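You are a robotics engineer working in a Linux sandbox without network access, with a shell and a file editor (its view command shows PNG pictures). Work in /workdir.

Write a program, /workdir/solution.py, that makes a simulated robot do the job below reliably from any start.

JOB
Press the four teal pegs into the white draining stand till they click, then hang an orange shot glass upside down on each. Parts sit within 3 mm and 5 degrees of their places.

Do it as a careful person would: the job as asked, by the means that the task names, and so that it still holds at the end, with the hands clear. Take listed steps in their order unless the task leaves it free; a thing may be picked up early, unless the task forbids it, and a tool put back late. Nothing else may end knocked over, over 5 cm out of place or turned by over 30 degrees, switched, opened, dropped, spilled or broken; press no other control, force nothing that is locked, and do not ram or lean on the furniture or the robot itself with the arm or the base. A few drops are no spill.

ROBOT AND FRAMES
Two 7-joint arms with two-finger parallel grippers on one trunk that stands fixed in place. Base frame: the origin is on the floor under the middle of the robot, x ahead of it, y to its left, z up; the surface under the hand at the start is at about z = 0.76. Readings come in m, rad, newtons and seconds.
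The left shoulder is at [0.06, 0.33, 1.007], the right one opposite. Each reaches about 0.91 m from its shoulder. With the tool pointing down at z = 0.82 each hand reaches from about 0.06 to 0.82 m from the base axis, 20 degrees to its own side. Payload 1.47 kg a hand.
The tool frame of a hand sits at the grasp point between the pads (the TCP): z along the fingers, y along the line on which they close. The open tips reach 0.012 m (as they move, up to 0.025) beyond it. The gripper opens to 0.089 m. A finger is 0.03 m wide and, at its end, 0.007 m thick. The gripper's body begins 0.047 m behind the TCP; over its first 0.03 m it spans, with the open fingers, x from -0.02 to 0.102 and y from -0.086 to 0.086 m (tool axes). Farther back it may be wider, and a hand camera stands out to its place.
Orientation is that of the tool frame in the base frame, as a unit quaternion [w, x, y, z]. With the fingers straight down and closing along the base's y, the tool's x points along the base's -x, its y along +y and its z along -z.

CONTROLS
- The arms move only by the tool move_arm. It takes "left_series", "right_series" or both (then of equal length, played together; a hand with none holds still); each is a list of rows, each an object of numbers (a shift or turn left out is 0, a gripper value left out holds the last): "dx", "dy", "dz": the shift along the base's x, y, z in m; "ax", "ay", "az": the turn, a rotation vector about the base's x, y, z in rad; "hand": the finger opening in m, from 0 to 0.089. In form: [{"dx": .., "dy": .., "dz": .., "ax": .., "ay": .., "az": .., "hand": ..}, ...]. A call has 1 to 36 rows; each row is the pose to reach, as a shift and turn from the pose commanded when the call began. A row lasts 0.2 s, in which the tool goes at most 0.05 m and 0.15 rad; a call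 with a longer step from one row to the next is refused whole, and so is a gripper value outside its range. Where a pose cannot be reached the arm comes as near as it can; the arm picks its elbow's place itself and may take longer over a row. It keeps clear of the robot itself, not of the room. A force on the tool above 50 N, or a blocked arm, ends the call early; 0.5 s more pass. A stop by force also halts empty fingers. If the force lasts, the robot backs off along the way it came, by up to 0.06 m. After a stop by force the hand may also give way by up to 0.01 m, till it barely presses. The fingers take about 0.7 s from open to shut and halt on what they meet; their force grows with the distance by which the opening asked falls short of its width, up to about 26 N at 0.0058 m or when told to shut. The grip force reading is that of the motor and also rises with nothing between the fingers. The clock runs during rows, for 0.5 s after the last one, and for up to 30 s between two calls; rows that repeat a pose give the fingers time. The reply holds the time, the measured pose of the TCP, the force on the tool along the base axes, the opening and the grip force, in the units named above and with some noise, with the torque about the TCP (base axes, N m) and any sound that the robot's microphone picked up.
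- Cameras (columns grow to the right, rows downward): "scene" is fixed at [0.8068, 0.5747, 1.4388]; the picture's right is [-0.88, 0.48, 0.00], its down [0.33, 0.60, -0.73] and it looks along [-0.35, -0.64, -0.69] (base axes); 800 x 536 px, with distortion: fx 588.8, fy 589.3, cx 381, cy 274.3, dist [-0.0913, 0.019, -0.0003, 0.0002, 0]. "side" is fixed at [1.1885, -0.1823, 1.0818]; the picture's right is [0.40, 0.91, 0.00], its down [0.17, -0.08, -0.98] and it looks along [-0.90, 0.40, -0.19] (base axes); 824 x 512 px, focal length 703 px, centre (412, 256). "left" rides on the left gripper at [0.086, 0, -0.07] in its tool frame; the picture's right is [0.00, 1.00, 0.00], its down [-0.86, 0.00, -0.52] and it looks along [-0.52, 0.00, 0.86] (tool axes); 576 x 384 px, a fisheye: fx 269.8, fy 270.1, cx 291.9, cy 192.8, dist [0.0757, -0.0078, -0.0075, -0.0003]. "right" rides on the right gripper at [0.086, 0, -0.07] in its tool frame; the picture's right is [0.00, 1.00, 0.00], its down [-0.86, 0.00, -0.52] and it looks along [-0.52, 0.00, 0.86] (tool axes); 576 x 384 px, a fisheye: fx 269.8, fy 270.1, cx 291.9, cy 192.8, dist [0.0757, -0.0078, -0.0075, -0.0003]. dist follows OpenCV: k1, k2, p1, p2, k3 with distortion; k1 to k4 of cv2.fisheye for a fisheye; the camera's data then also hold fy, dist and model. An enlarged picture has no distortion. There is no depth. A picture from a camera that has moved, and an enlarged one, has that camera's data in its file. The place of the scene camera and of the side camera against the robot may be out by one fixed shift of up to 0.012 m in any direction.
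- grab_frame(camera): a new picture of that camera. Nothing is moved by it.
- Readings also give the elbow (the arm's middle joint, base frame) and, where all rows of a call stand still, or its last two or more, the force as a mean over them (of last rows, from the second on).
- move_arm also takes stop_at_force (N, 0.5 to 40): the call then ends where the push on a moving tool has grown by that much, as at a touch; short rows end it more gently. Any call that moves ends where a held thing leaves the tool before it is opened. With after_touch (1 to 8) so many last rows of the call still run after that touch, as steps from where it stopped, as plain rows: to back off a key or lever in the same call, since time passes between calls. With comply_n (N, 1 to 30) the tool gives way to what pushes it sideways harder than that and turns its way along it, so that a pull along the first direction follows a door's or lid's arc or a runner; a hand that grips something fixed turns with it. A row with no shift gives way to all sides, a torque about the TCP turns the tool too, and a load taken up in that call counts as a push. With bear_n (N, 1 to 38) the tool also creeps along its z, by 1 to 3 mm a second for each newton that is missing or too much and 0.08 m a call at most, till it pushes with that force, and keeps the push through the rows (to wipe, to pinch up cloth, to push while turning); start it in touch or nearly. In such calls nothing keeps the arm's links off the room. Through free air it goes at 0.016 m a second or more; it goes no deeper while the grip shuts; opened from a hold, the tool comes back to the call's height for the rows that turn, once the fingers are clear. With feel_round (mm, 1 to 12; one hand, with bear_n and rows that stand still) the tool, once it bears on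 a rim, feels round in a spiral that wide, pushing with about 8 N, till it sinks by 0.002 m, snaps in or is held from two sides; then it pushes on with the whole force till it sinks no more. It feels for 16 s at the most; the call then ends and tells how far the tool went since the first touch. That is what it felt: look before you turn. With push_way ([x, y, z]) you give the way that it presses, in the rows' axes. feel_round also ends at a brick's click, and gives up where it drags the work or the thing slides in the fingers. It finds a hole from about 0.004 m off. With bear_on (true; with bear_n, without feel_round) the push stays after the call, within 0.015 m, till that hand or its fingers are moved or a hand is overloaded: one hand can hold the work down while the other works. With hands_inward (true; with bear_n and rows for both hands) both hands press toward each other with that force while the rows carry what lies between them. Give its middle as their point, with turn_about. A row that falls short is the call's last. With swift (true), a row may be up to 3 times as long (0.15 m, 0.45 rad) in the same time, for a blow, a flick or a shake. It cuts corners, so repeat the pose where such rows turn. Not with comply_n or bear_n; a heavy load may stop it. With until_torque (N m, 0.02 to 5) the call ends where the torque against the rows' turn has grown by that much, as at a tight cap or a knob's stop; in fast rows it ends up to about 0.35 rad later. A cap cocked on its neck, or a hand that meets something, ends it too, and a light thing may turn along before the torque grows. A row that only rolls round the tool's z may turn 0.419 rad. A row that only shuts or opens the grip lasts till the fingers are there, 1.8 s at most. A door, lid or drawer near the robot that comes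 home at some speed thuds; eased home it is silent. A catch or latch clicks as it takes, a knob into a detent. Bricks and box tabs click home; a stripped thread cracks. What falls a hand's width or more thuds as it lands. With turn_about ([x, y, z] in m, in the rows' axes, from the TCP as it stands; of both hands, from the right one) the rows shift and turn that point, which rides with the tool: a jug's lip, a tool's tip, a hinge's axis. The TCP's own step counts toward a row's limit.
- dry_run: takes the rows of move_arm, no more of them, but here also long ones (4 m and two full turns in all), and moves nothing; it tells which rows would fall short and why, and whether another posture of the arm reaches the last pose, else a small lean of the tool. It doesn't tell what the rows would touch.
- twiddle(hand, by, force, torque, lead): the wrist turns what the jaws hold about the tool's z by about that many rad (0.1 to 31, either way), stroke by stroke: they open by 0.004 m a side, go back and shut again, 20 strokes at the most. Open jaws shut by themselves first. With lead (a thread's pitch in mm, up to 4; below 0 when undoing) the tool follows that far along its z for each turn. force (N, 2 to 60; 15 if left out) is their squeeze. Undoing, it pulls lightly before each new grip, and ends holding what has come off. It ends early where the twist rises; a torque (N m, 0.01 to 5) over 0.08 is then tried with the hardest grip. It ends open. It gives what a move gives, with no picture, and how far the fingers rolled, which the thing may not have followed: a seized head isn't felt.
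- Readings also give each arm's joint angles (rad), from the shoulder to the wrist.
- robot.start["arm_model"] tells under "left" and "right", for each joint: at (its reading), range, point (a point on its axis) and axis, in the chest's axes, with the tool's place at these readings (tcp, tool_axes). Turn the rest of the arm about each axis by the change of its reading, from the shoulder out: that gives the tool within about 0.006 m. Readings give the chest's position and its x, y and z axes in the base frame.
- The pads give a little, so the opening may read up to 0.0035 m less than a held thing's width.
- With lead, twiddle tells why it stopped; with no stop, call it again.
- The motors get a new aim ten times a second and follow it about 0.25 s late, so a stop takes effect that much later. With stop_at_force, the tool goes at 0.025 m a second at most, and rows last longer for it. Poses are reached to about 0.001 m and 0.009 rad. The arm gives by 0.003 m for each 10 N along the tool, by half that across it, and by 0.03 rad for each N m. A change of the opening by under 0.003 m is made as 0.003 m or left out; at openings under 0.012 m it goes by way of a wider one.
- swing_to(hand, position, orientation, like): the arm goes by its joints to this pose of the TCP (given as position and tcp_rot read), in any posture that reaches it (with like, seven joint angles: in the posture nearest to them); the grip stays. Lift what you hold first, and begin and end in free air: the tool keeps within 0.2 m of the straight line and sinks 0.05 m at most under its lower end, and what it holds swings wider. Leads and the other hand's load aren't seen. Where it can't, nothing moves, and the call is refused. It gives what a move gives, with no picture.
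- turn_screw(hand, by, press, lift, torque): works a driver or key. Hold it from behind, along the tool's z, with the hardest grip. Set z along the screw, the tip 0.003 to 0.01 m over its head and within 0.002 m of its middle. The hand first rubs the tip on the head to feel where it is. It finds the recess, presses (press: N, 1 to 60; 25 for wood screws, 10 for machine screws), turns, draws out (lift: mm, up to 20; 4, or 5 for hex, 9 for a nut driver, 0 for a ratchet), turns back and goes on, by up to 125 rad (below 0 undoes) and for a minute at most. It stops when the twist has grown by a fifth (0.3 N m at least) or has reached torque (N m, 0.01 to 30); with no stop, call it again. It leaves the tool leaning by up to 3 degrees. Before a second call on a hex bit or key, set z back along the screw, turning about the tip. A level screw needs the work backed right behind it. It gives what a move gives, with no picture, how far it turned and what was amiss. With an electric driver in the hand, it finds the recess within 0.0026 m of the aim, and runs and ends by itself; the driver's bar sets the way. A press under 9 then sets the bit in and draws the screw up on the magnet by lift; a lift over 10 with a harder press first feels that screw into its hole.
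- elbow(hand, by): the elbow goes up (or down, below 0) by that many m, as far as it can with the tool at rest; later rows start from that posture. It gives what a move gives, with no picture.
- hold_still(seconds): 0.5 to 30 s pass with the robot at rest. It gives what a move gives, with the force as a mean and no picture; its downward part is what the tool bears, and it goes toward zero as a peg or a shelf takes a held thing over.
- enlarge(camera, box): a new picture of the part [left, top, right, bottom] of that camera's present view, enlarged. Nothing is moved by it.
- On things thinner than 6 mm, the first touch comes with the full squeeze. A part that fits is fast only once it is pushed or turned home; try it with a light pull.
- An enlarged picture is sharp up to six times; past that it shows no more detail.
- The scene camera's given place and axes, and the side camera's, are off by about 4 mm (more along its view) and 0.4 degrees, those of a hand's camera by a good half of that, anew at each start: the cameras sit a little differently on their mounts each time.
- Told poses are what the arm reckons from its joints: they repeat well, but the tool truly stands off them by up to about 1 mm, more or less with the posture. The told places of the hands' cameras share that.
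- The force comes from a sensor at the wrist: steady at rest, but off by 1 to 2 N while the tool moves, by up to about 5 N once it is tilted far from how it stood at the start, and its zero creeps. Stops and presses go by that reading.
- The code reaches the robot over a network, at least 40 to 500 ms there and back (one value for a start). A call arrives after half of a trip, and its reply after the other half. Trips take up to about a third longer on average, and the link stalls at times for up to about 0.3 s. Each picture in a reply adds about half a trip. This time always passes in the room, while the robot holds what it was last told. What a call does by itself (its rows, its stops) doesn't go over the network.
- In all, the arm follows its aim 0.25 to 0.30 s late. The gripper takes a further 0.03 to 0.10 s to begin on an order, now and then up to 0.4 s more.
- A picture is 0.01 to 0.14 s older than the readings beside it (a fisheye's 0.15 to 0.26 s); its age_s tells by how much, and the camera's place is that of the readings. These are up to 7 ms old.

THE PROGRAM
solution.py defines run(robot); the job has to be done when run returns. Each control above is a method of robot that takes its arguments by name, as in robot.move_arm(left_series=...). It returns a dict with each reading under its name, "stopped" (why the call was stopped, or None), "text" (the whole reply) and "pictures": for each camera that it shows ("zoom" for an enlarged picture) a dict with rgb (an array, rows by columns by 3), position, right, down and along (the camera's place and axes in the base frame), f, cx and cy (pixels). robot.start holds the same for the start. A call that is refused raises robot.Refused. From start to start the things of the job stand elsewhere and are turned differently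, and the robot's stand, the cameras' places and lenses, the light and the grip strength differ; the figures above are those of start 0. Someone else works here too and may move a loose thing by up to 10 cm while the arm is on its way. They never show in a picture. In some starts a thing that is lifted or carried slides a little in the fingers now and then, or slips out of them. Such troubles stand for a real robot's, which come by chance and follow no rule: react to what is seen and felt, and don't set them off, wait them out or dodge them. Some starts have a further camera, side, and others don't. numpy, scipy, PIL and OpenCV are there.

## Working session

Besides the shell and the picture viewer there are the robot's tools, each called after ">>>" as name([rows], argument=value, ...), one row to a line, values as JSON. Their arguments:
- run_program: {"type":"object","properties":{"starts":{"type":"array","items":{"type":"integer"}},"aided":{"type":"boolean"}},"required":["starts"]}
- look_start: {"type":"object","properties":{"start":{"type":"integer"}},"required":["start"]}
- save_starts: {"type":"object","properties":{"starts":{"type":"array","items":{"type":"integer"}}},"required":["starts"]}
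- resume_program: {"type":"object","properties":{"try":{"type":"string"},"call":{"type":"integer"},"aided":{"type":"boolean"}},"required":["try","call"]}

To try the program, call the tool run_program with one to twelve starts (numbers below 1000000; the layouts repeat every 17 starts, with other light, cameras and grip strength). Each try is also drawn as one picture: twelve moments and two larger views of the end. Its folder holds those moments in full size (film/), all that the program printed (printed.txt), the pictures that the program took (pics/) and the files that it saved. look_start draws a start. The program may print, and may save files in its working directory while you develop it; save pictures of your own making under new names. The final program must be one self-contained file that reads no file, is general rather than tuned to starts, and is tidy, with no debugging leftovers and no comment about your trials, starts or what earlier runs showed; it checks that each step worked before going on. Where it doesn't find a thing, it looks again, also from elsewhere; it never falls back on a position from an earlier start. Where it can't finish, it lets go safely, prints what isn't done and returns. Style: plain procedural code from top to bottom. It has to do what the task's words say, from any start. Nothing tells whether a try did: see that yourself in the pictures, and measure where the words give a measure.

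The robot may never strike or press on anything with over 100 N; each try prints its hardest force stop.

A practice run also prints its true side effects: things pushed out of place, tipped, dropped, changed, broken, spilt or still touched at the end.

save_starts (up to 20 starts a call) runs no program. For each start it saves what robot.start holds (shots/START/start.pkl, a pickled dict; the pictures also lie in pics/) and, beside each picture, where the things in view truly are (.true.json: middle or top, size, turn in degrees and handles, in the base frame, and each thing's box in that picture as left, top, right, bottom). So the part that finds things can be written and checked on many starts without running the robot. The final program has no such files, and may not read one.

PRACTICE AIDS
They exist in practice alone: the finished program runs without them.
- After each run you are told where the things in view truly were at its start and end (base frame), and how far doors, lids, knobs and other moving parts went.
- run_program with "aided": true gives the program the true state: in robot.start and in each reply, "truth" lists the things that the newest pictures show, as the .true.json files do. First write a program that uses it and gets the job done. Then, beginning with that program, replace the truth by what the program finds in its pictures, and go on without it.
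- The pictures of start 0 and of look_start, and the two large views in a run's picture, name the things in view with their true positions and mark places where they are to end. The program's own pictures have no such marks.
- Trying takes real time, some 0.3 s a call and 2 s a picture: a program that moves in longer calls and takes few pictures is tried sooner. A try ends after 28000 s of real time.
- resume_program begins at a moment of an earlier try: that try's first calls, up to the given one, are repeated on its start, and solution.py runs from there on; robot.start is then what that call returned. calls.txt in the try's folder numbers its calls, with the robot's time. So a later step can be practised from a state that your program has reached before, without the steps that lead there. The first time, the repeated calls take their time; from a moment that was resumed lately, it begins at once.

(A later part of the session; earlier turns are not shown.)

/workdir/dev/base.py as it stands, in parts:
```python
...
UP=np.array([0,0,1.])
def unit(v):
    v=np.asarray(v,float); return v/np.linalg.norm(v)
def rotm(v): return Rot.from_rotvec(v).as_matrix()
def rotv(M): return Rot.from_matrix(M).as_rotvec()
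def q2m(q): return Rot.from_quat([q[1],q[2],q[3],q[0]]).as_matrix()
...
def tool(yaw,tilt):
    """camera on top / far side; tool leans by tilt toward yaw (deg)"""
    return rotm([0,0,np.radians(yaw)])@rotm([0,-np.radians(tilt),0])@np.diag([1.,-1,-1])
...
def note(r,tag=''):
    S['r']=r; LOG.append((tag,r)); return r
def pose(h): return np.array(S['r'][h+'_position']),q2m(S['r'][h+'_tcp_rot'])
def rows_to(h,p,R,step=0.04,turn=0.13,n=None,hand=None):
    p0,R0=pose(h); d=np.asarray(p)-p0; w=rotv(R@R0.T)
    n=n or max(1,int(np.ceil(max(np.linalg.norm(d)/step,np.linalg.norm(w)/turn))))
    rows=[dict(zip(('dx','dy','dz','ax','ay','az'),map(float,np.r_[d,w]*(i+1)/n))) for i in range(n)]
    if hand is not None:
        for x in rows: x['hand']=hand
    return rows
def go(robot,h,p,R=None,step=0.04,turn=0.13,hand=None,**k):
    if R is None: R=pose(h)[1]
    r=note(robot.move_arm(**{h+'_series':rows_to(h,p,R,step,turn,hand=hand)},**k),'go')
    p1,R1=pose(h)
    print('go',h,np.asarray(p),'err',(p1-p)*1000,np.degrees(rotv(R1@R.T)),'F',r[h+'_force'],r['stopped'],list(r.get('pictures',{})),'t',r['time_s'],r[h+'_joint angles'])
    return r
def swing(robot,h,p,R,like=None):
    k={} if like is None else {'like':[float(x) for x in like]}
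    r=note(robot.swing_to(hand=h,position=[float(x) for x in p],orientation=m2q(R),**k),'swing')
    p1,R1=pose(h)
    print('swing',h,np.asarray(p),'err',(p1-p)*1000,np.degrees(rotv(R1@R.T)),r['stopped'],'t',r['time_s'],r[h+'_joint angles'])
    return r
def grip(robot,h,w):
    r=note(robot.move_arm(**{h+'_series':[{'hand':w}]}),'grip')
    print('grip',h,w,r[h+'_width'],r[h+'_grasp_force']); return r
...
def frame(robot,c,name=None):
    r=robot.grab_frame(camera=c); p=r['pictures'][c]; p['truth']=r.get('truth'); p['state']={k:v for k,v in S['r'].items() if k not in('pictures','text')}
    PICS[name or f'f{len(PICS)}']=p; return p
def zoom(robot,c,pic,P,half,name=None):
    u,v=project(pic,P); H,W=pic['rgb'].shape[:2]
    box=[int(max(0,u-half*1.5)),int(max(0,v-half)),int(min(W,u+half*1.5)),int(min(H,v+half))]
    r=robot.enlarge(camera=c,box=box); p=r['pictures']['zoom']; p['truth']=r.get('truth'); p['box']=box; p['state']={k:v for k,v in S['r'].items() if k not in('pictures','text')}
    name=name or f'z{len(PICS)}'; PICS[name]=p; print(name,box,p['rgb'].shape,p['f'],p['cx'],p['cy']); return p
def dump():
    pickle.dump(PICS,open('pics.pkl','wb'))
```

View /workdir/view/m.png

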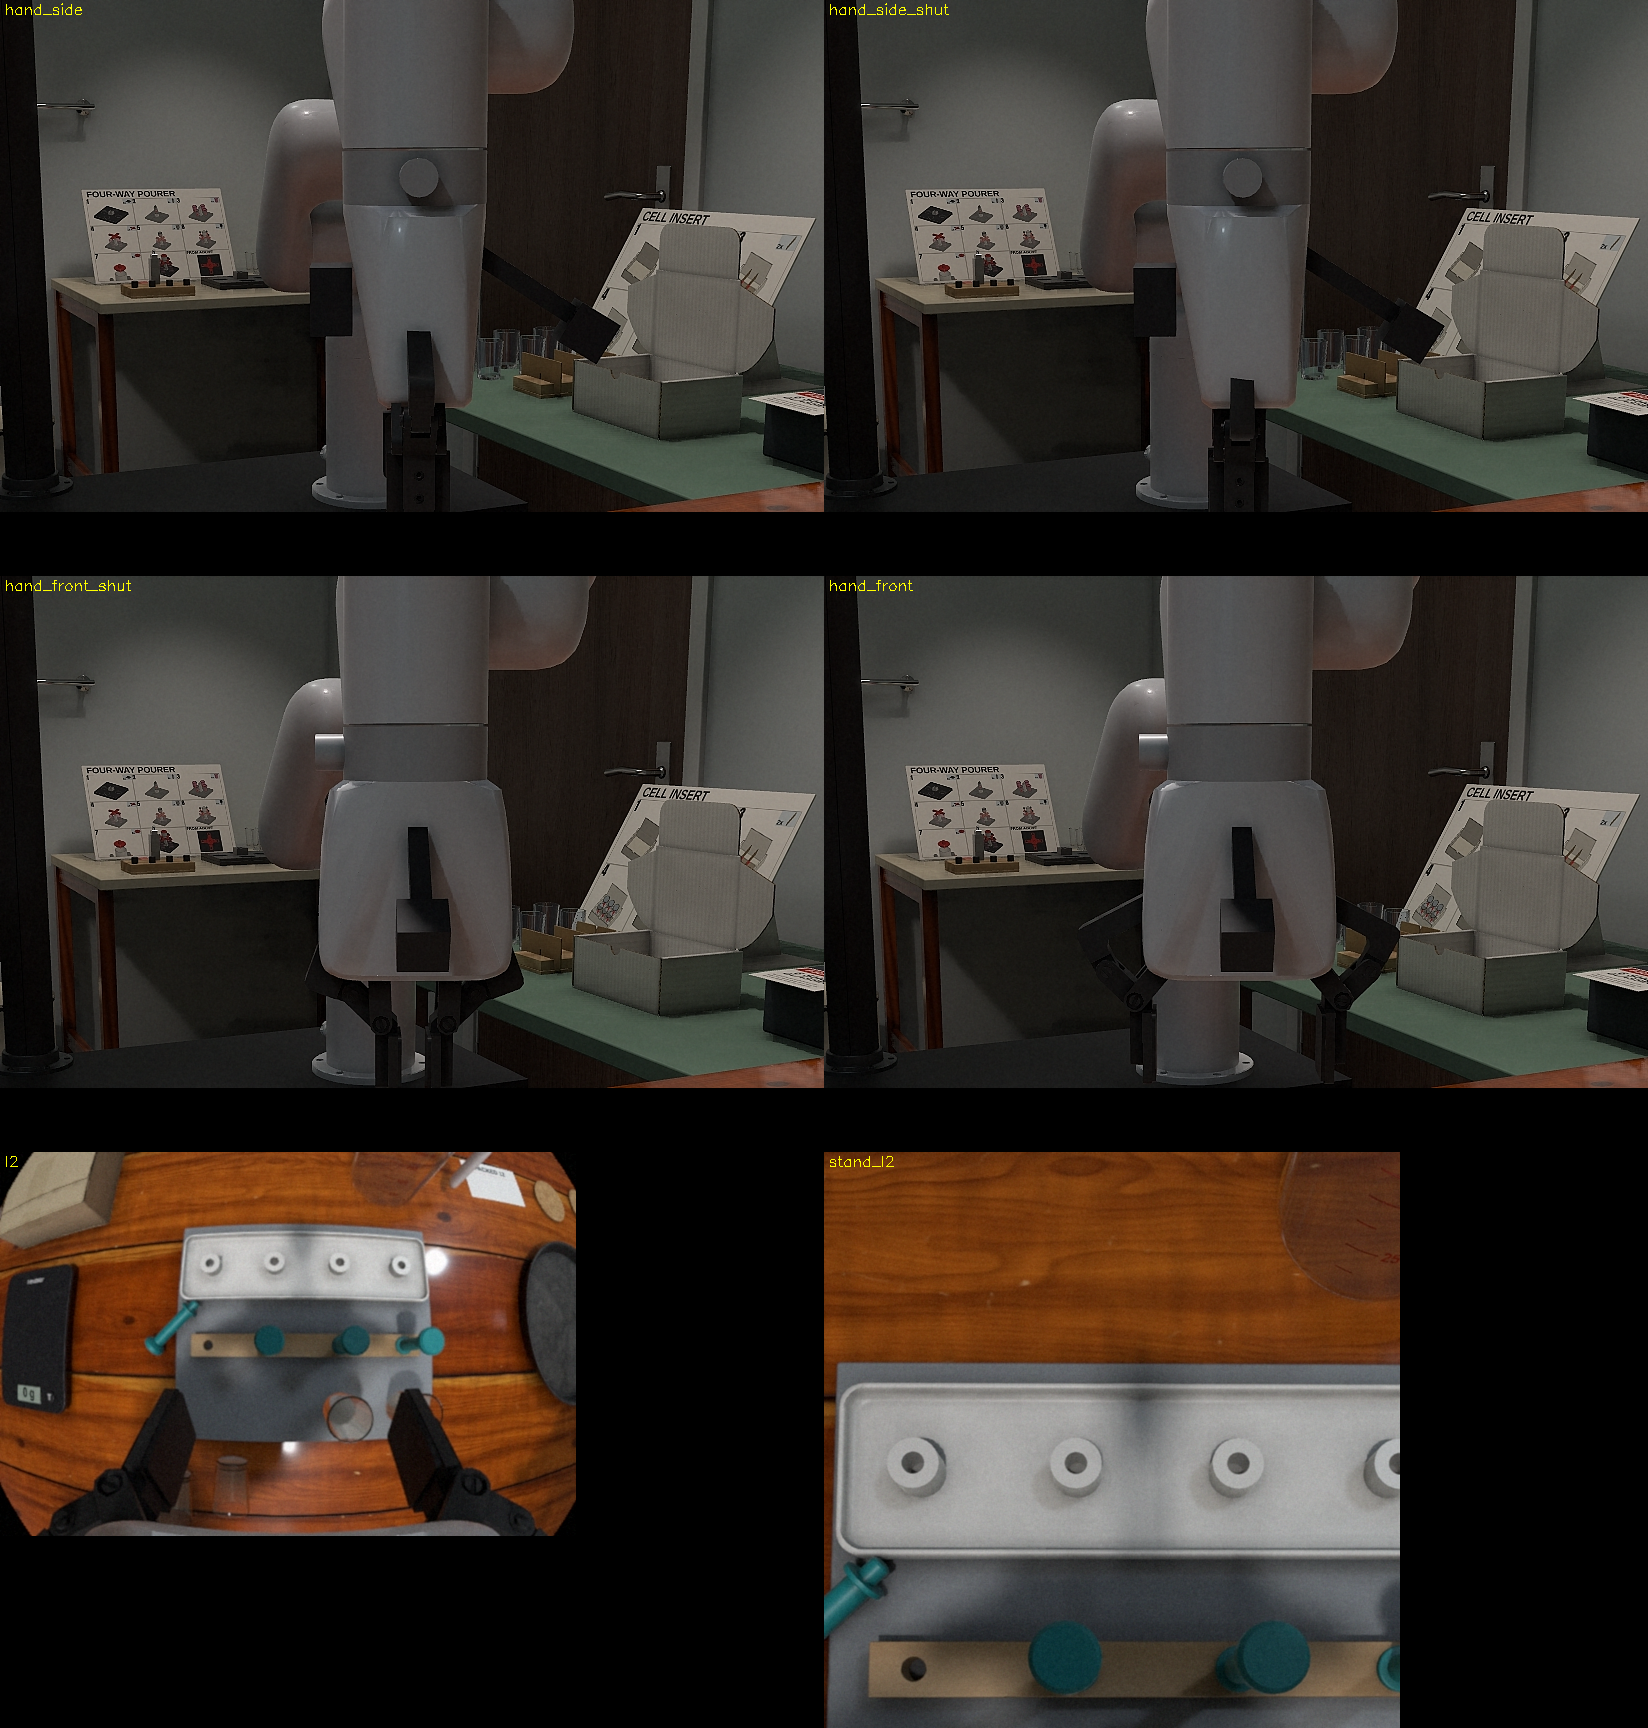

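```bash
cd /workdir; cat >> dev/base.py <<'E'
def rays(pic,uv):
    uv=np.asarray(uv,float); x=(uv[...,0]-pic['cx'])/pic['f']; y=(uv[...,1]-pic['cy'])/pic.get('fy',pic['f'])
    m=pic.get('model'); d=pic.get('dist'); z=np.ones_like(x)
    if m=='fisheye':
        r=np.hypot(x,y)+1e-12; t=r.copy()
        for _ in range(12):
            t2=t*t; t=r/(1+t2*(d[0]+t2*(d[1]+t2*(d[2]+t2*d[3]))))
        x,y,z=x/r*np.sin(t),y/r*np.sin(t),np.cos(t)
    elif m=='radial':
        x0,y0=x,y
        for _ in range(10):
            r2=x*x+y*y; k=1+r2*(d[0]+r2*d[1]); x,y=x0/k,y0/k
    return x[...,None]*pic['right']+y[...,None]*pic['down']+z[...,None]*pic['along']
def on_plane(pic,uv,z):
    D=rays(pic,uv); return pic['position']+D*((z-pic['position'][2])/D[...,2])[...,None]
def HT(p,R):
    T=np.eye(4); T[:3,:3]=R; T[:3,3]=p; return T
def arm_fk(arm,q):
    q=np.atleast_2d(q); n=len(q)
    R=np.tile(np.eye(3),(n,1,1)); t=np.zeros((n,3)); pts=[]; axs=[]
    for j in range(7):
        a,p=arm['axis'][j],arm['point'][j]
        pts.append(R@p+t); axs.append(R@a)
        d=(q[:,j]-arm['at'][j])[:,None,None]; K=arm['K'][j]
        R=R@(np.eye(3)+np.sin(d)*K+(1-np.cos(d))*(K@K)); t=pts[-1]-R@p
    return R@arm['tcp']+t,R@arm['rot'],np.stack(pts,1),np.stack(axs,1)
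def load_arm(start,h):
    m=start['arm_model'][h]; c=np.array(start['chest position'])
    ax=np.array(m['axis']); ax/=np.linalg.norm(ax,axis=1)[:,None]
    return dict(at=np.array(m['at']),lo=np.array(m['range'])[:,0],hi=np.array(m['range'])[:,1],axis=ax,point=np.array(m['point'])+c,
      tcp=np.array(m['tcp'])+c,rot=Rot.from_matrix(np.array(m['tool_axes']).T).as_matrix(),K=[np.cross(np.eye(3),a) for a in ax])
def arm_ik(arm,T,q0,it=60):
    T=np.asarray(T).reshape(-1,4,4); q=np.array(np.broadcast_to(q0,(len(T),7)),float); lo,hi=arm['lo']+0.08,arm['hi']-0.08
    for k in range(it):
        p,R,pts,axs=arm_fk(arm,q)
        e=np.c_[T[:,:3,3]-p,0.25*Rot.from_matrix(T[:,:3,:3]@R.transpose(0,2,1)).as_rotvec()]
        J=np.concatenate([np.cross(axs,p[:,None]-pts),0.25*axs],2).transpose(0,2,1)
        dq=(J.transpose(0,2,1)@np.linalg.solve(J@J.transpose(0,2,1)+4e-4*np.eye(6),e[...,None]))[...,0]
        dq*=np.minimum(1,0.35/(np.abs(dq).max(1,keepdims=True)+1e-9))
        q=np.clip(q+dq,lo,hi)
    return q,np.linalg.norm(e,axis=1)
E
cat > dev/t1.py <<'E'
exec(open('dev/base.py').read())
P=pickle.load(open('runs/003_start0/pics.pkl','rb'))
p=P['stand_l2']
print(on_plane(p,[[88,311],[252,311],[414,312],[575,312]],0.789))
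print(on_plane(p,[[89,517]],0.782))
print('boss',on_plane(p,[[225,311],[278,311],[241,311],[263,311]],0.789))
st=pickle.load(open('shots/0/start.pkl','rb'))
for h in('left','right'):
    arm=load_arm(st,h)
    for n in ['l1','l2','s1','hand_front']:
        s=P[n]['state']; pp,R,pts,axs=arm_fk(arm,s[h+'_joint angles'])
        print(h,(pp[0]-s[h+'_position'])*1000,np.degrees(rotv(R[0]@q2m(s[h+'_tcp_rot']).T)))
    print(arm_fk(arm,np.zeros(7)))
arm=load_arm(st,'left')
for x,y in[(0.765,0.188),(0.765,0.04),(0.765,-0.034),(0.765,-0.106),(0.669,-0.184)]:
  for tilt in (20,30,40):
    yaw=np.degrees(np.arctan2(y-0.33,x-0.06))
    q,e=arm_ik(arm,[HT([x,y,z],tool(yaw,tilt)) for z in(0.86,0.96)],[0.4,0.3,0,1.8,0,0.8,0.3]); print(x,y,tilt,e,q[0])
E
python3 dev/t1.py
```

```text
[[ 0.7652  0.1955  0.789 ]
 [ 0.7655  0.1187  0.789 ]
 [ 0.7652  0.0425  0.789 ]
 [ 0.7654 -0.0336  0.789 ]]
[[0.6689 0.1953 0.782 ]]
boss [[0.7654 0.1314 0.789 ]
 [0.7655 0.1065 0.789 ]
 [0.7655 0.1238 0.789 ]
 [0.7655 0.1135 0.789 ]]
left [-0.1712 -0.0611  0.3194] [ 0.032  -0.0369 -0.071 ]
left [ 0.1463  0.5775 -0.6176] [-0.0693  0.0499  0.0072]
left [0.6208 0.8889 0.3971] [ 0.0264 -0.0535  0.0532]
left [ 0.0561  0.1604 -0.0074] [-0.0428 -0.0613  0.0632]
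(array([[-0.041 ,  0.3302,  1.8894]]), array([[[-1.    ,  0.0002,  0.0001],
        [-0.0002, -1.    ,  0.    ],
        [ 0.0001,  0.    ,  1.    ]]]), array([[[ 0.06  ,  0.3302,  1.0071],
        [ 0.06  ,  0.3302,  1.0071],
        [ 0.06  ,  0.3302,  1.3001],
        [ 0.1125,  0.3302,  1.3001],
        [ 0.035 ,  0.3301,  1.6426],
        [ 0.035 ,  0.3301,  1.6426],
        [-0.041 ,  0.3301,  1.7396]]]), array([[[ 0.    ,  0.    , -1.    ],
        [-0.    ,  1.    ,  0.    ],
        [-0.0001,  0.    , -1.    ],
        [-0.0001,  1.    ,  0.    ],
        [-0.0001,  0.    , -1.    ],
        [-0.0001,  1.    ,  0.    ],
        [-0.0001, -0.    , -1.    ]]]))
right [0.2224 0.0966 0.3274] [-0.0413 -0.0008 -0.0845]
right [-0.25    0.0135  0.1574] [-0.0197  0.0076 -0.0735]
right [-0.35    0.0135  0.1574] [-0.0197  0.0076 -0.0735]
right [0.2224 0.0966 0.3274] [-0.0413 -0.0008 -0.0845]
(array([[-0.0409, -0.3299,  1.8895]]), array([[[-1.    ,  0.0002,  0.0001],
        [-0.0002, -1.    ,  0.    ],
        [ 0.0001,  0.    ,  1.    ]]]), array([[[ 0.06  , -0.3298,  1.0071],
        [ 0.06  , -0.3298,  1.0071],
        [ 0.0599, -0.3298,  1.3001],
        [ 0.1125, -0.3298,  1.3001],
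        [ 0.035 , -0.3298,  1.6427],
        [ 0.035 , -0.3298,  1.6427],
        [-0.0409, -0.3299,  1.7397]]]), array([[[ 0.    ,  0.    ,  1.    ],
        [ 0.0001,  1.    ,  0.    ],
        [-0.    , -0.0001,  1.    ],
        [ 0.0001,  1.    ,  0.    ],
        [ 0.    , -0.    ,  1.    ],
        [ 0.    ,  1.    ,  0.    ],
        [ 0.0001,  0.    ,  1.    ]]]))
0.765 0.188 20 [0. 0.] [ 0.2235  0.7323 -0.0323  1.4223  0.0339  0.6384 -0.0191]
0.765 0.188 30 [0. 0.] [ 0.2056  0.6662 -0.0072  1.6301  0.0108  0.3216 -0.0069]
0.765 0.188 40 [0. 0.] [ 0.1876  0.6517  0.0081  1.7755 -0.0397  0.0163  0.0331]
0.765 0.04 20 [0. 0.] [ 0.3662  0.9155  0.0408  1.1027 -0.0436  0.775   0.021 ]
0.765 0.04 30 [0. 0.] [ 0.3575  0.8134  0.0432  1.3737 -0.061   0.4318  0.0372]
0.765 0.04 40 [0. 0.] [ 0.3561  0.7794  0.0337  1.5469 -0.0974  0.1179  0.0739]
0.765 -0.034 20 [0.     0.0061] [ 0.4496  1.1273  0.0701  0.723  -0.0746  0.9438  0.0252]
0.765 -0.034 30 [0. 0.] [ 0.4324  0.9445  0.07    1.141  -0.093   0.5348  0.0491]
0.765 -0.034 40 [0. 0.] [ 0.4295  0.8865  0.0561  1.3535 -0.1262  0.2055  0.0869]
0.765 -0.106 20 [0.0246 0.0364] [ 0.5513  1.2458  0.01    0.5227 -0.0106  0.9944  0.003 ]
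0.765 -0.106 30 [0.     0.0029] [ 0.5161  1.1762  0.0962  0.7211 -0.1155  0.7239  0.0417]
0.765 -0.106 40 [0. 0.] [ 0.4997  1.0396  0.0847  1.0749 -0.1493  0.333   0.0858]
0.669 -0.184 20 [0.     0.0086] [ 0.6525  1.1723  0.1421  0.6446 -0.1507  0.9816  0.0458]
0.669 -0.184 30 [0. 0.] [ 0.6205  0.9652  0.131   1.1083 -0.1724  0.5527  0.0884]
0.669 -0.184 40 [0. 0.] [ 0.6198  0.9026  0.0993  1.3262 -0.2157  0.2213  0.1456]
```

```bash
cd /workdir; cat >> dev/base.py <<'E'
def grasp(s,alpha,psi,side=1,depth=0.012):
    R=tool(psi,alpha)
    if side<0: R=R@np.diag([-1.,-1,1])
    return HT(np.array([0,0,s])-depth*R[:,2],R)
def frame_of(p,a,spin=0):
    a=unit(a); x=unit(np.cross([0,1,0],a)) if abs(a[1])<0.9 else unit(np.cross(a,[0,0,1]))
    return HT(p,np.c_[x,np.cross(a,x),a]@rotm([0,0,np.radians(spin)]))
def back(T,d): return HT(T[:3,3]-d*T[:3,2],T[:3,:3])
def up(T,d): return HT(T[:3,3]+d*UP,T[:3,:3])
def goT(robot,h,T,**k): return go(robot,h,T[:3,3],T[:3,:3],**k)
def swingT(robot,h,T,like=None): return swing(robot,h,T[:3,3],T[:3,:3],like)
def seeds(h):
    return np.array([[0.3,0.2,0,1.8,r,b,j7] for r,b in[(0,0.8),(1.4,1.3),(-1.4,1.3)] for j7 in(-2,0,2)])
E
cat > dev/t2.py <<'E'
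exec(open('dev/base.py').read())
st=pickle.load(open('shots/7/start.pkl','rb'))
arms={h:load_arm(st,h) for h in('left','right')}
res=[]
for dpsi in(90,-90,180):
  GA=grasp(0.010,160,0,-1); GB=grasp(0.052,30,dpsi)
  O=[];par=[]
  for yaw in(-130,-110,-90,-70,-50):
   for el in(-30,0,30):
    for spin in range(0,360,30):
      a=[np.cos(np.radians(yaw))*np.cos(np.radians(el)),np.sin(np.radians(yaw))*np.cos(np.radians(el)),np.sin(np.radians(el))]
      O.append(frame_of(np.array([0.48,0,0.93])-0.032*np.array(a),a,spin)); par.append((dpsi,yaw,el,spin))
  O=np.array(O); out={}
  for h,G in(('left',GA),('right',GB)):
    T=O@G; sd=seeds(h); q,e=arm_ik(arms[h],np.repeat(T,len(sd),0),np.tile(sd,(len(T),1)))
    c=np.linalg.norm((q-[0.3,0.2,0,1.8,0,0.8,0])*[1,1,1,1,.7,1,.6],axis=1)+100*(e>1e-3)
    c=c.reshape(len(T),-1); k=c.argmin(1); q=q.reshape(len(T),-1,7)[np.arange(len(T)),k]
    out[h]=(c.min(1),q,T)
  tot=out['left'][0]+out['right'][0]
  for i in np.argsort(tot)[:5]:
    print(par[i],round(tot[i],2)); 
    for h in out: print('   ',h,out[h][1][i].round(2),'z',out[h][2][i][:3,2].round(2),'x',out[h][2][i][:3,0].round(2))
E
time python3 dev/t2.py
```

```text
(90, -50, 30, 270) 2.71
    left [0.03 0.52 0.18 2.5  2.15 1.75 0.96] z [ 0.35 -0.88  0.32] x [-0.65 -0.48 -0.59]
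    right [0.31 0.17 0.09 2.   0.74 1.01 0.46] z [-0.15  0.57 -0.8 ] x [ 0.86 -0.33 -0.39]
(90, -70, 30, 240) 2.73
    left [-0.11  0.69  0.23  2.19  1.7   1.75  1.28] z [ 0.01 -0.94  0.35] x [-0.84 -0.19 -0.5 ]
    right [0.38 0.05 0.08 2.16 0.77 0.79 0.86] z [ 0.01  0.56 -0.83] x [ 0.61 -0.66 -0.44]
(90, -70, 0, 30) 2.82
    left [ 0.22  0.22 -0.04  2.35  1.67  1.31  1.66] z [ 0.04 -0.98 -0.17] x [-0.88  0.04 -0.47]
    right [ 0.26  0.19 -0.02  2.2   1.37  1.13  0.25] z [-0.06  0.9  -0.43] x [ 0.58 -0.32 -0.75]
(90, -70, 30, 270) 2.84
    left [-0.06  0.52  0.2   2.34  1.85  1.63  0.8 ] z [ 0.14 -0.96  0.23] x [-0.49 -0.27 -0.83]
    right [ 0.39 -0.03  0.09  2.33  1.23  0.62  0.01] z [ 0.17  0.7  -0.69] x [ 0.89 -0.41 -0.19]
(90, -50, 30, 300) 2.97
    left [-0.    0.37  0.3   2.62  2.37  1.59  0.48] z [ 0.49 -0.85  0.21] x [-0.28 -0.38 -0.88]
    right [ 0.31  0.13  0.03  2.14  1.1   0.98 -0.3 ] z [-0.07  0.76 -0.64] x [ 0.99 -0.01 -0.12]
(-90, -110, -30, 180) 2.6
    left [ 0.34  0.06  0.03  2.23  1.17  0.88 -0.01] z [ 0.02 -0.76 -0.64] x [ 0.91  0.28 -0.31]
    right [-0.01  0.43  0.16  2.31  1.74  1.52  0.93] z [0.05 1.   0.08] x [-0.51  0.1  -0.86]
(-90, -110, -30, 150) 2.63
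    left [0.3  0.11 0.07 2.1  0.91 0.96 0.69] z [-0.09 -0.67 -0.74] x [ 0.61  0.55 -0.57]
    right [-0.1   0.67  0.22  2.09  1.56  1.71  1.37] z [-0.14  0.96  0.26] x [-0.83  0.03 -0.55]
(-90, -130, -30, 180) 2.65
    left [0.25 0.28 0.09 1.87 0.79 1.22 0.4 ] z [-0.29 -0.62 -0.72] x [ 0.82  0.23 -0.53]
    right [0.   0.45 0.18 2.44 1.99 1.61 1.07] z [0.24 0.95 0.21] x [-0.71  0.32 -0.63]
(-90, -130, -30, 210) 2.79
    left [ 0.15  0.25  0.15  1.97  0.98  1.18 -0.25] z [-0.24 -0.75 -0.61] x [ 0.97 -0.12 -0.23]
    right [0.19 0.22 0.11 2.61 2.31 1.4  0.65] z [0.44 0.9  0.06] x [-0.36  0.23 -0.9 ]
(-90, -110, 0, 120) 2.8
    left [0.06 0.32 0.12 2.12 1.35 1.31 0.19] z [-0.16 -0.94 -0.3 ] x [ 0.56  0.16 -0.81]
    right [ 0.22  0.27 -0.04  2.21  1.47  1.34  1.78] z [-0.11  0.96 -0.25] x [-0.88 -0.21 -0.43]
(180, -130, -30, 210) 3.08
    left [ 0.15  0.25  0.15  1.97  0.98  1.18 -0.25] z [-0.24 -0.75 -0.61] x [ 0.97 -0.12 -0.23]
    right [-0.16  0.98  0.34  2.08  1.72  1.98  1.8 ] z [0.07 0.76 0.64] x [-0.99 -0.01  0.12]
(180, -130, -30, 240) 3.12
    left [ 0.14  0.31  0.09  1.98  1.13  1.29 -0.88] z [-0.26 -0.85 -0.47] x [ 0.91 -0.38  0.18]
    right [-0.11  0.72  0.26  2.25  1.8   1.8   1.44] z [0.1  0.9  0.43] x [-0.94  0.23 -0.26]
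(180, -50, 30, 210) 3.18
    left [-0.16  0.91  0.36  2.25  1.89  1.97  1.77] z [ 0.24 -0.75  0.61] x [-0.97 -0.12  0.23]
    right [ 0.31  0.13  0.03  2.14  1.1   0.98 -0.3 ] z [-0.07  0.76 -0.64] x [ 0.99 -0.01 -0.12]
(180, -110, -30, 240) 3.23
    left [ 0.23  0.17  0.    2.25  1.49  1.16 -1.35] z [-0.01 -0.94 -0.35] x [ 0.84 -0.19  0.5 ]
    right [-0.1   0.67  0.22  2.09  1.56  1.71  1.37] z [-0.14  0.96  0.26] x [-0.83  0.03 -0.55]
(180, -110, -30, 210) 3.25
    left [ 0.29  0.07  0.02  2.28  1.4   0.96 -0.73] z [ 0.05 -0.86 -0.5 ] x [1.   0.01 0.09]
    right [-0.13  0.92  0.28  1.89  1.49  1.9   1.79] z [-0.22  0.85  0.48] x [-0.97 -0.16 -0.17]
real	0m1.820s
user	0m1.973s
sys	0m0.052s
```

```bash
cd /workdir; cat > dev/e2.py <<'E'
def truth(robot,name):
    r=robot.grab_frame(camera='scene')
    print('TRUTH',[(t['centre'],t['tilt'],t['yaw'],t['foot_top_z']) for t in r['truth'] if name in t['name']])
def cur(h): return HT(*pose(h))
def short(r): print('   >>',[l for l in r['text'].split('\n') if not l.startswith(('left_','right_','chest','time_s'))], [k for k in r if not k.startswith(('left_','right_','chest','time_s'))])
def run(robot):
    note(robot.start)
    sc=robot.start['pictures']['scene']; sd=robot.start['pictures']['side']
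    h='right'
    G=grasp(0.0765,30,19)
    T=HT([0.619,-0.134,0.771],np.eye(3))@G
    swingT(robot,h,up(T,0.12),[0.3,0.5,0,1.7,0,0.5,0]); grip(robot,h,0.045)
    goT(robot,h,up(T,0.04)); frame(robot,h,'pre')
    goT(robot,h,T,step=0.01); goT(robot,h,T)
    grip(robot,h,0.0)
    p=frame(robot,h,'held0')
    zoom(robot,'side',sd,T[:3,3],60,'held_sd')
    goT(robot,h,up(T,0.02),step=0.005); goT(robot,h,up(T,0.05))
    T=HT([0.715,-0.134,0.789],np.eye(3))@G
    goT(robot,h,up(T,0.03)); p=frame(robot,h,'over'); zoom(robot,h,p,[0.715,-0.134,0.81],50,'over_z')
    goT(robot,h,up(T,0.004)); goT(robot,h,up(T,0.004)); zoom(robot,'scene',sc,[0.715,-0.134,0.81],45,'over_sc')
    truth(robot,'peg')
    for k in range(0,20):
        r=goT(robot,h,HT(pose(h)[0]*[1,1,1]-[0,0,0.001],T[:3,:3])); short(r); print(r[h+'_position'],r[h+'_torque'],r[h+'_width'])
        if r[h+'_force'][2]>30 or 'click' in r['text']: break
    truth(robot,'peg')
    zoom(robot,'scene',sc,[0.715,-0.134,0.81],45,'in_sc')
    grip(robot,h,0.045); goT(robot,h,up(T,0.12)); truth(robot,'peg')
    # glass
    A,B='left','right'
    GA=grasp(0.010,160,0,-1); GB=grasp(0.052,30,-90)
    R=tool(-26,20); T=HT(np.array([0.545,0.094,0.823])-0.012*R[:,2],R)
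    swingT(robot,A,up(T,0.13),[0.3,0.3,0,1.9,0,0.8,0]); grip(robot,A,0.066)
    goT(robot,A,up(T,0.04)); frame(robot,A,'gpre'); goT(robot,A,T,step=0.01); grip(robot,A,0.0); frame(robot,A,'gheld')
    goT(robot,A,up(T,0.12),step=0.02); truth(robot,'glass')
    yaw,el=-110,-30
    a=np.array([np.cos(np.radians(yaw))*np.cos(np.radians(el)),np.sin(np.radians(yaw))*np.cos(np.radians(el)),np.sin(np.radians(el))])
    O=frame_of(np.array([0.48,0,0.95])-0.032*a,a,180)
    goT(robot,B,up(cur(B),0.05))
    swingT(robot,B,back(O@GB,0.10),[-0.01,0.43,0.16,2.31,1.74,1.52,0.93]); grip(robot,B,0.066)
    goT(robot,A,O@GA); truth(robot,'glass'); print('expect',O@[0,0,0.032,1])
    frame(robot,B,'hB')
    r=robot.dry_run(**{B+'_series':rows_to(B,(O@GB)[:3,3],(O@GB)[:3,:3],0.01)}); print(r['text'])
    r=goT(robot,B,O@GB,step=0.01); short(r)
    frame(robot,B,'hB2'); zoom(robot,'side',sd,[0.48,0,0.95],100,'h_sd'); zoom(robot,'scene',sc,[0.48,0,0.95],100,'h_sc')
    r=grip(robot,B,0.0); print(r['left_force'],r['right_force']); truth(robot,'glass')
    r=grip(robot,A,0.066); short(r); truth(robot,'glass')
    goT(robot,A,back(O@GA,0.1),step=0.02)
    goT(robot,A,up(HT([0.45,0.25,1.0],tool(0,10)),0))
    G=grasp(0.052,30,19)
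    T=HT([0.715,-0.134,0.802],np.eye(3))@G
    swingT(robot,B,up(T,0.14),[0.3,0.5,0,1.7,0,0.5,0]); truth(robot,'glass')
    goT(robot,B,up(T,0.07));p=frame(robot,B,'gover'); zoom(robot,B,p,[0.715,-0.134,0.90],75,'gover_z'); truth(robot,'glass')
    goT(robot,B,up(T,0.008),step=0.01);p=frame(robot,B,'gover2'); zoom(robot,B,p,[0.715,-0.134,0.86],75,'gover2_z'); truth(robot,'glass')
    r=goT(robot,B,up(T,-0.008),step=0.002,stop_at_force=3); short(r); truth(robot,'glass')
    grip(robot,B,0.06); goT(robot,B,up(T,0.06));truth(robot,'glass');p=frame(robot,B,'gdone'); zoom(robot,B,p,[0.715,-0.134,0.86],50,'gdone_z')
    zoom(robot,'scene',sc,[0.715,-0.134,0.83],45,'done_sc')
    dump()
E
cat dev/base.py dev/e2.py > solution.py
```

```text
(no output)
```

>>> run_program(starts=[7], aided=true)

```text
start 7: the program ran to its end; ended at 82 s after 87 calls; force stops 0; side effects: none; picture: runs/004_start7/film.png
truly, at the start (base frame, m): orange shot glass middle [0.545, 0.094, 0.801], turned -90.0 degrees; orange shot glass middle [0.509, 0.019, 0.801], turned 140.0 degrees; orange shot glass middle [0.545, -0.058, 0.801], turned -90.0 degrees; orange shot glass middle [0.545, -0.134, 0.801], turned -90.0 degrees; teal peg middle [0.619, 0.094, 0.811], turned -90.0 degrees; teal peg middle [0.619, 0.018, 0.811], turned -90.0 degrees; teal peg middle [0.619, -0.058, 0.811], turned -90.0 degrees; teal peg middle [0.619, -0.134, 0.811], turned -90.0 degrees; kitchen scale tare button middle [0.544, 0.345, 0.779], slid to -0.0 (shut 0.0, open 0.002); kitchen scale middle [0.63, 0.4, 0.769], turned -90.0 degrees; grey work board middle [0.64, -0.02, 0.771], turned -90.0 degrees
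truly, at the end (base frame, m): orange shot glass middle [0.716, -0.134, 0.836], turned 174.0 degrees; orange shot glass middle [0.509, 0.019, 0.801], turned 140.0 degrees; orange shot glass middle [0.545, -0.058, 0.801], turned -89.0 degrees; orange shot glass middle [0.545, -0.134, 0.801], turned -90.0 degrees; teal peg middle [0.619, 0.094, 0.811], turned -90.0 degrees; teal peg middle [0.619, 0.018, 0.811], turned -90.0 degrees; teal peg middle [0.619, -0.058, 0.811], turned -90.0 degrees; teal peg middle [0.716, -0.135, 0.82], turned -89.0 degrees; measuring jug middle [0.86, -0.15, 0.832], turned -100.0 degrees; white draining stand middle [0.716, -0.021, 0.779], turned -90.0 degrees; grey work board middle [0.64, -0.02, 0.771], turned -90.0 degrees; kitchen scale tare button middle [0.544, 0.345, 0.779], slid to -0.0 (shut 0.0, open 0.002); kitchen scale middle [0.63, 0.4, 0.769], turned -90.0 degrees; ink pad middle [0.993, -0.09, 0.768], turned -90.0 degrees; index card middle [0.9, -0.35, 0.76], turned -86.0 degrees; round tray middle [0.66, -0.48, 0.772], turned -90.0 degrees
truly, parts that move: kitchen scale tare button slides from 0 (shut) to 2 (open) mm: -0 at the start, -0 to -0 on the way, -0 at the end; ink pad lid turns from 0 (shut) to 180 (open) degrees: 180 at the start, 180 to 180 on the way, 180 at the end; spare carton front wall turns from 0 (shut) to 90 (open) degrees: -0 at the start, -0 to -0 on the way, -0 at the end; spare carton top flap turns from 0 (shut) to 100 (open) degrees: -0 at the start, -0 to -0 on the way, -0 at the end
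019, 0.801], 0, 140.0, [0.769, 0.833]), ([0.545, -0.058, 0.801], 0, -89.0, [0.769, 0.833]), ([0.545, -0.134, 0.801], 0, -90.0, [0.769, 0.833])]
go right [ 0.7093 -0.136   0.9344] err [-0.1269 -0.4466 -0.1923] [ 0.0197 -0.2113  0.1843] F [0.3, 0.1, -0.1] None [] t 73.8 [0.161, 0.424, 0.138, 1.794, -0.068, 0.4, -0.007]
gover_z [177, 177, 402, 327] (576, 576, 3) 613.3 294.6 134.7
TRUTH [([0.715, -0.135, 0.903], 179, 174.0, [0.87, 0.935]), ([0.509, 0.019, 0.801], 0, 140.0, [0.769, 0.833]), ([0.545, -0.058, 0.801], 0, -89.0, [0.769, 0.833]), ([0.545, -0.134, 0.801], 0, -90.0, [0.769, 0.833])]
go right [ 0.7093 -0.136   0.8724] err [ 0.1731 -0.5466  0.1077] [ 0.0197 -0.2113  0.1843] F [0.2, 0.2, -0.1] None [] t 76.4 [0.176, 0.524, 0.115, 1.836, -0.091, 0.26, 0.009]
gover2_z [177, 189, 402, 339] (576, 576, 3) 604.9 294.7 104.9
TRUTH [([0.715, -0.135, 0.841], 179, 174.0, [0.809, 0.874]), ([0.509, 0.019, 0.801], 0, 140.0, [0.769, 0.833]), ([0.545, -0.058, 0.801], 0, -89.0, [0.769, 0.833]), ([0.545, -0.134, 0.801], 0, -90.0, [0.769, 0.833])]
go right [ 0.7093 -0.136   0.8564] err [ 0.1731 -0.1466 11.6077] [0.2075 0.1868 0.13  ] F [0.5, 0.2, 1.0] stopped in row 6 (right hand): the force on the tool changed by as much as was asked; the commanded pose now lies on the row's line, as far along as the tool got [] t 78.6 [0.171, 0.534, 0.122, 1.833, -0.084, 0.26, 0.003]
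   >> ["right joints allow a turn about the tool's z of: [3.84, -3.665]", "stopped in row 6 (right hand): the force on the tool changed by as much as was asked; the commanded pose now lies on the row's line, as far along as the tool got"] ['stopped', 'text', "right joints allow a turn about the tool's z of", 'stopped in row 6 (right hand)', 'truth', 'pictures']
TRUTH [([0.715, -0.134, 0.837], 178, 174.0, [0.804, 0.869]), ([0.509, 0.019, 0.801], 0, 140.0, [0.769, 0.833]), ([0.545, -0.058, 0.801], 0, -89.0, [0.769, 0.833]), ([0.545, -0.134, 0.801], 0, -90.0, [0.769, 0.833])]
grip right 0.06 0.0605 0.0
go right [ 0.7093 -0.136   0.9244] err [-0.4269  0.3534 -0.2923] [-0.1016  0.0229  0.0374] F [0.1, 0.6, 0.2] None [] t 81.0 [0.164, 0.438, 0.136, 1.803, -0.073, 0.382, -0.002]
TRUTH [([0.716, -0.134, 0.836], 180, 174.0, [0.805, 0.868]), ([0.509, 0.019, 0.801], 0, 140.0, [0.769, 0.833]), ([0.545, -0.058, 0.801], 0, -89.0, [0.769, 0.833]), ([0.545, -0.134, 0.801], 0, -90.0, [0.769, 0.833])]
gdone_z [217, 191, 367, 291] (576, 576, 3) 979.7 287.4 102.6
done_sc [119, 293, 254, 383] (538, 800, 3) 3957.9 1534.6 -103.5
```

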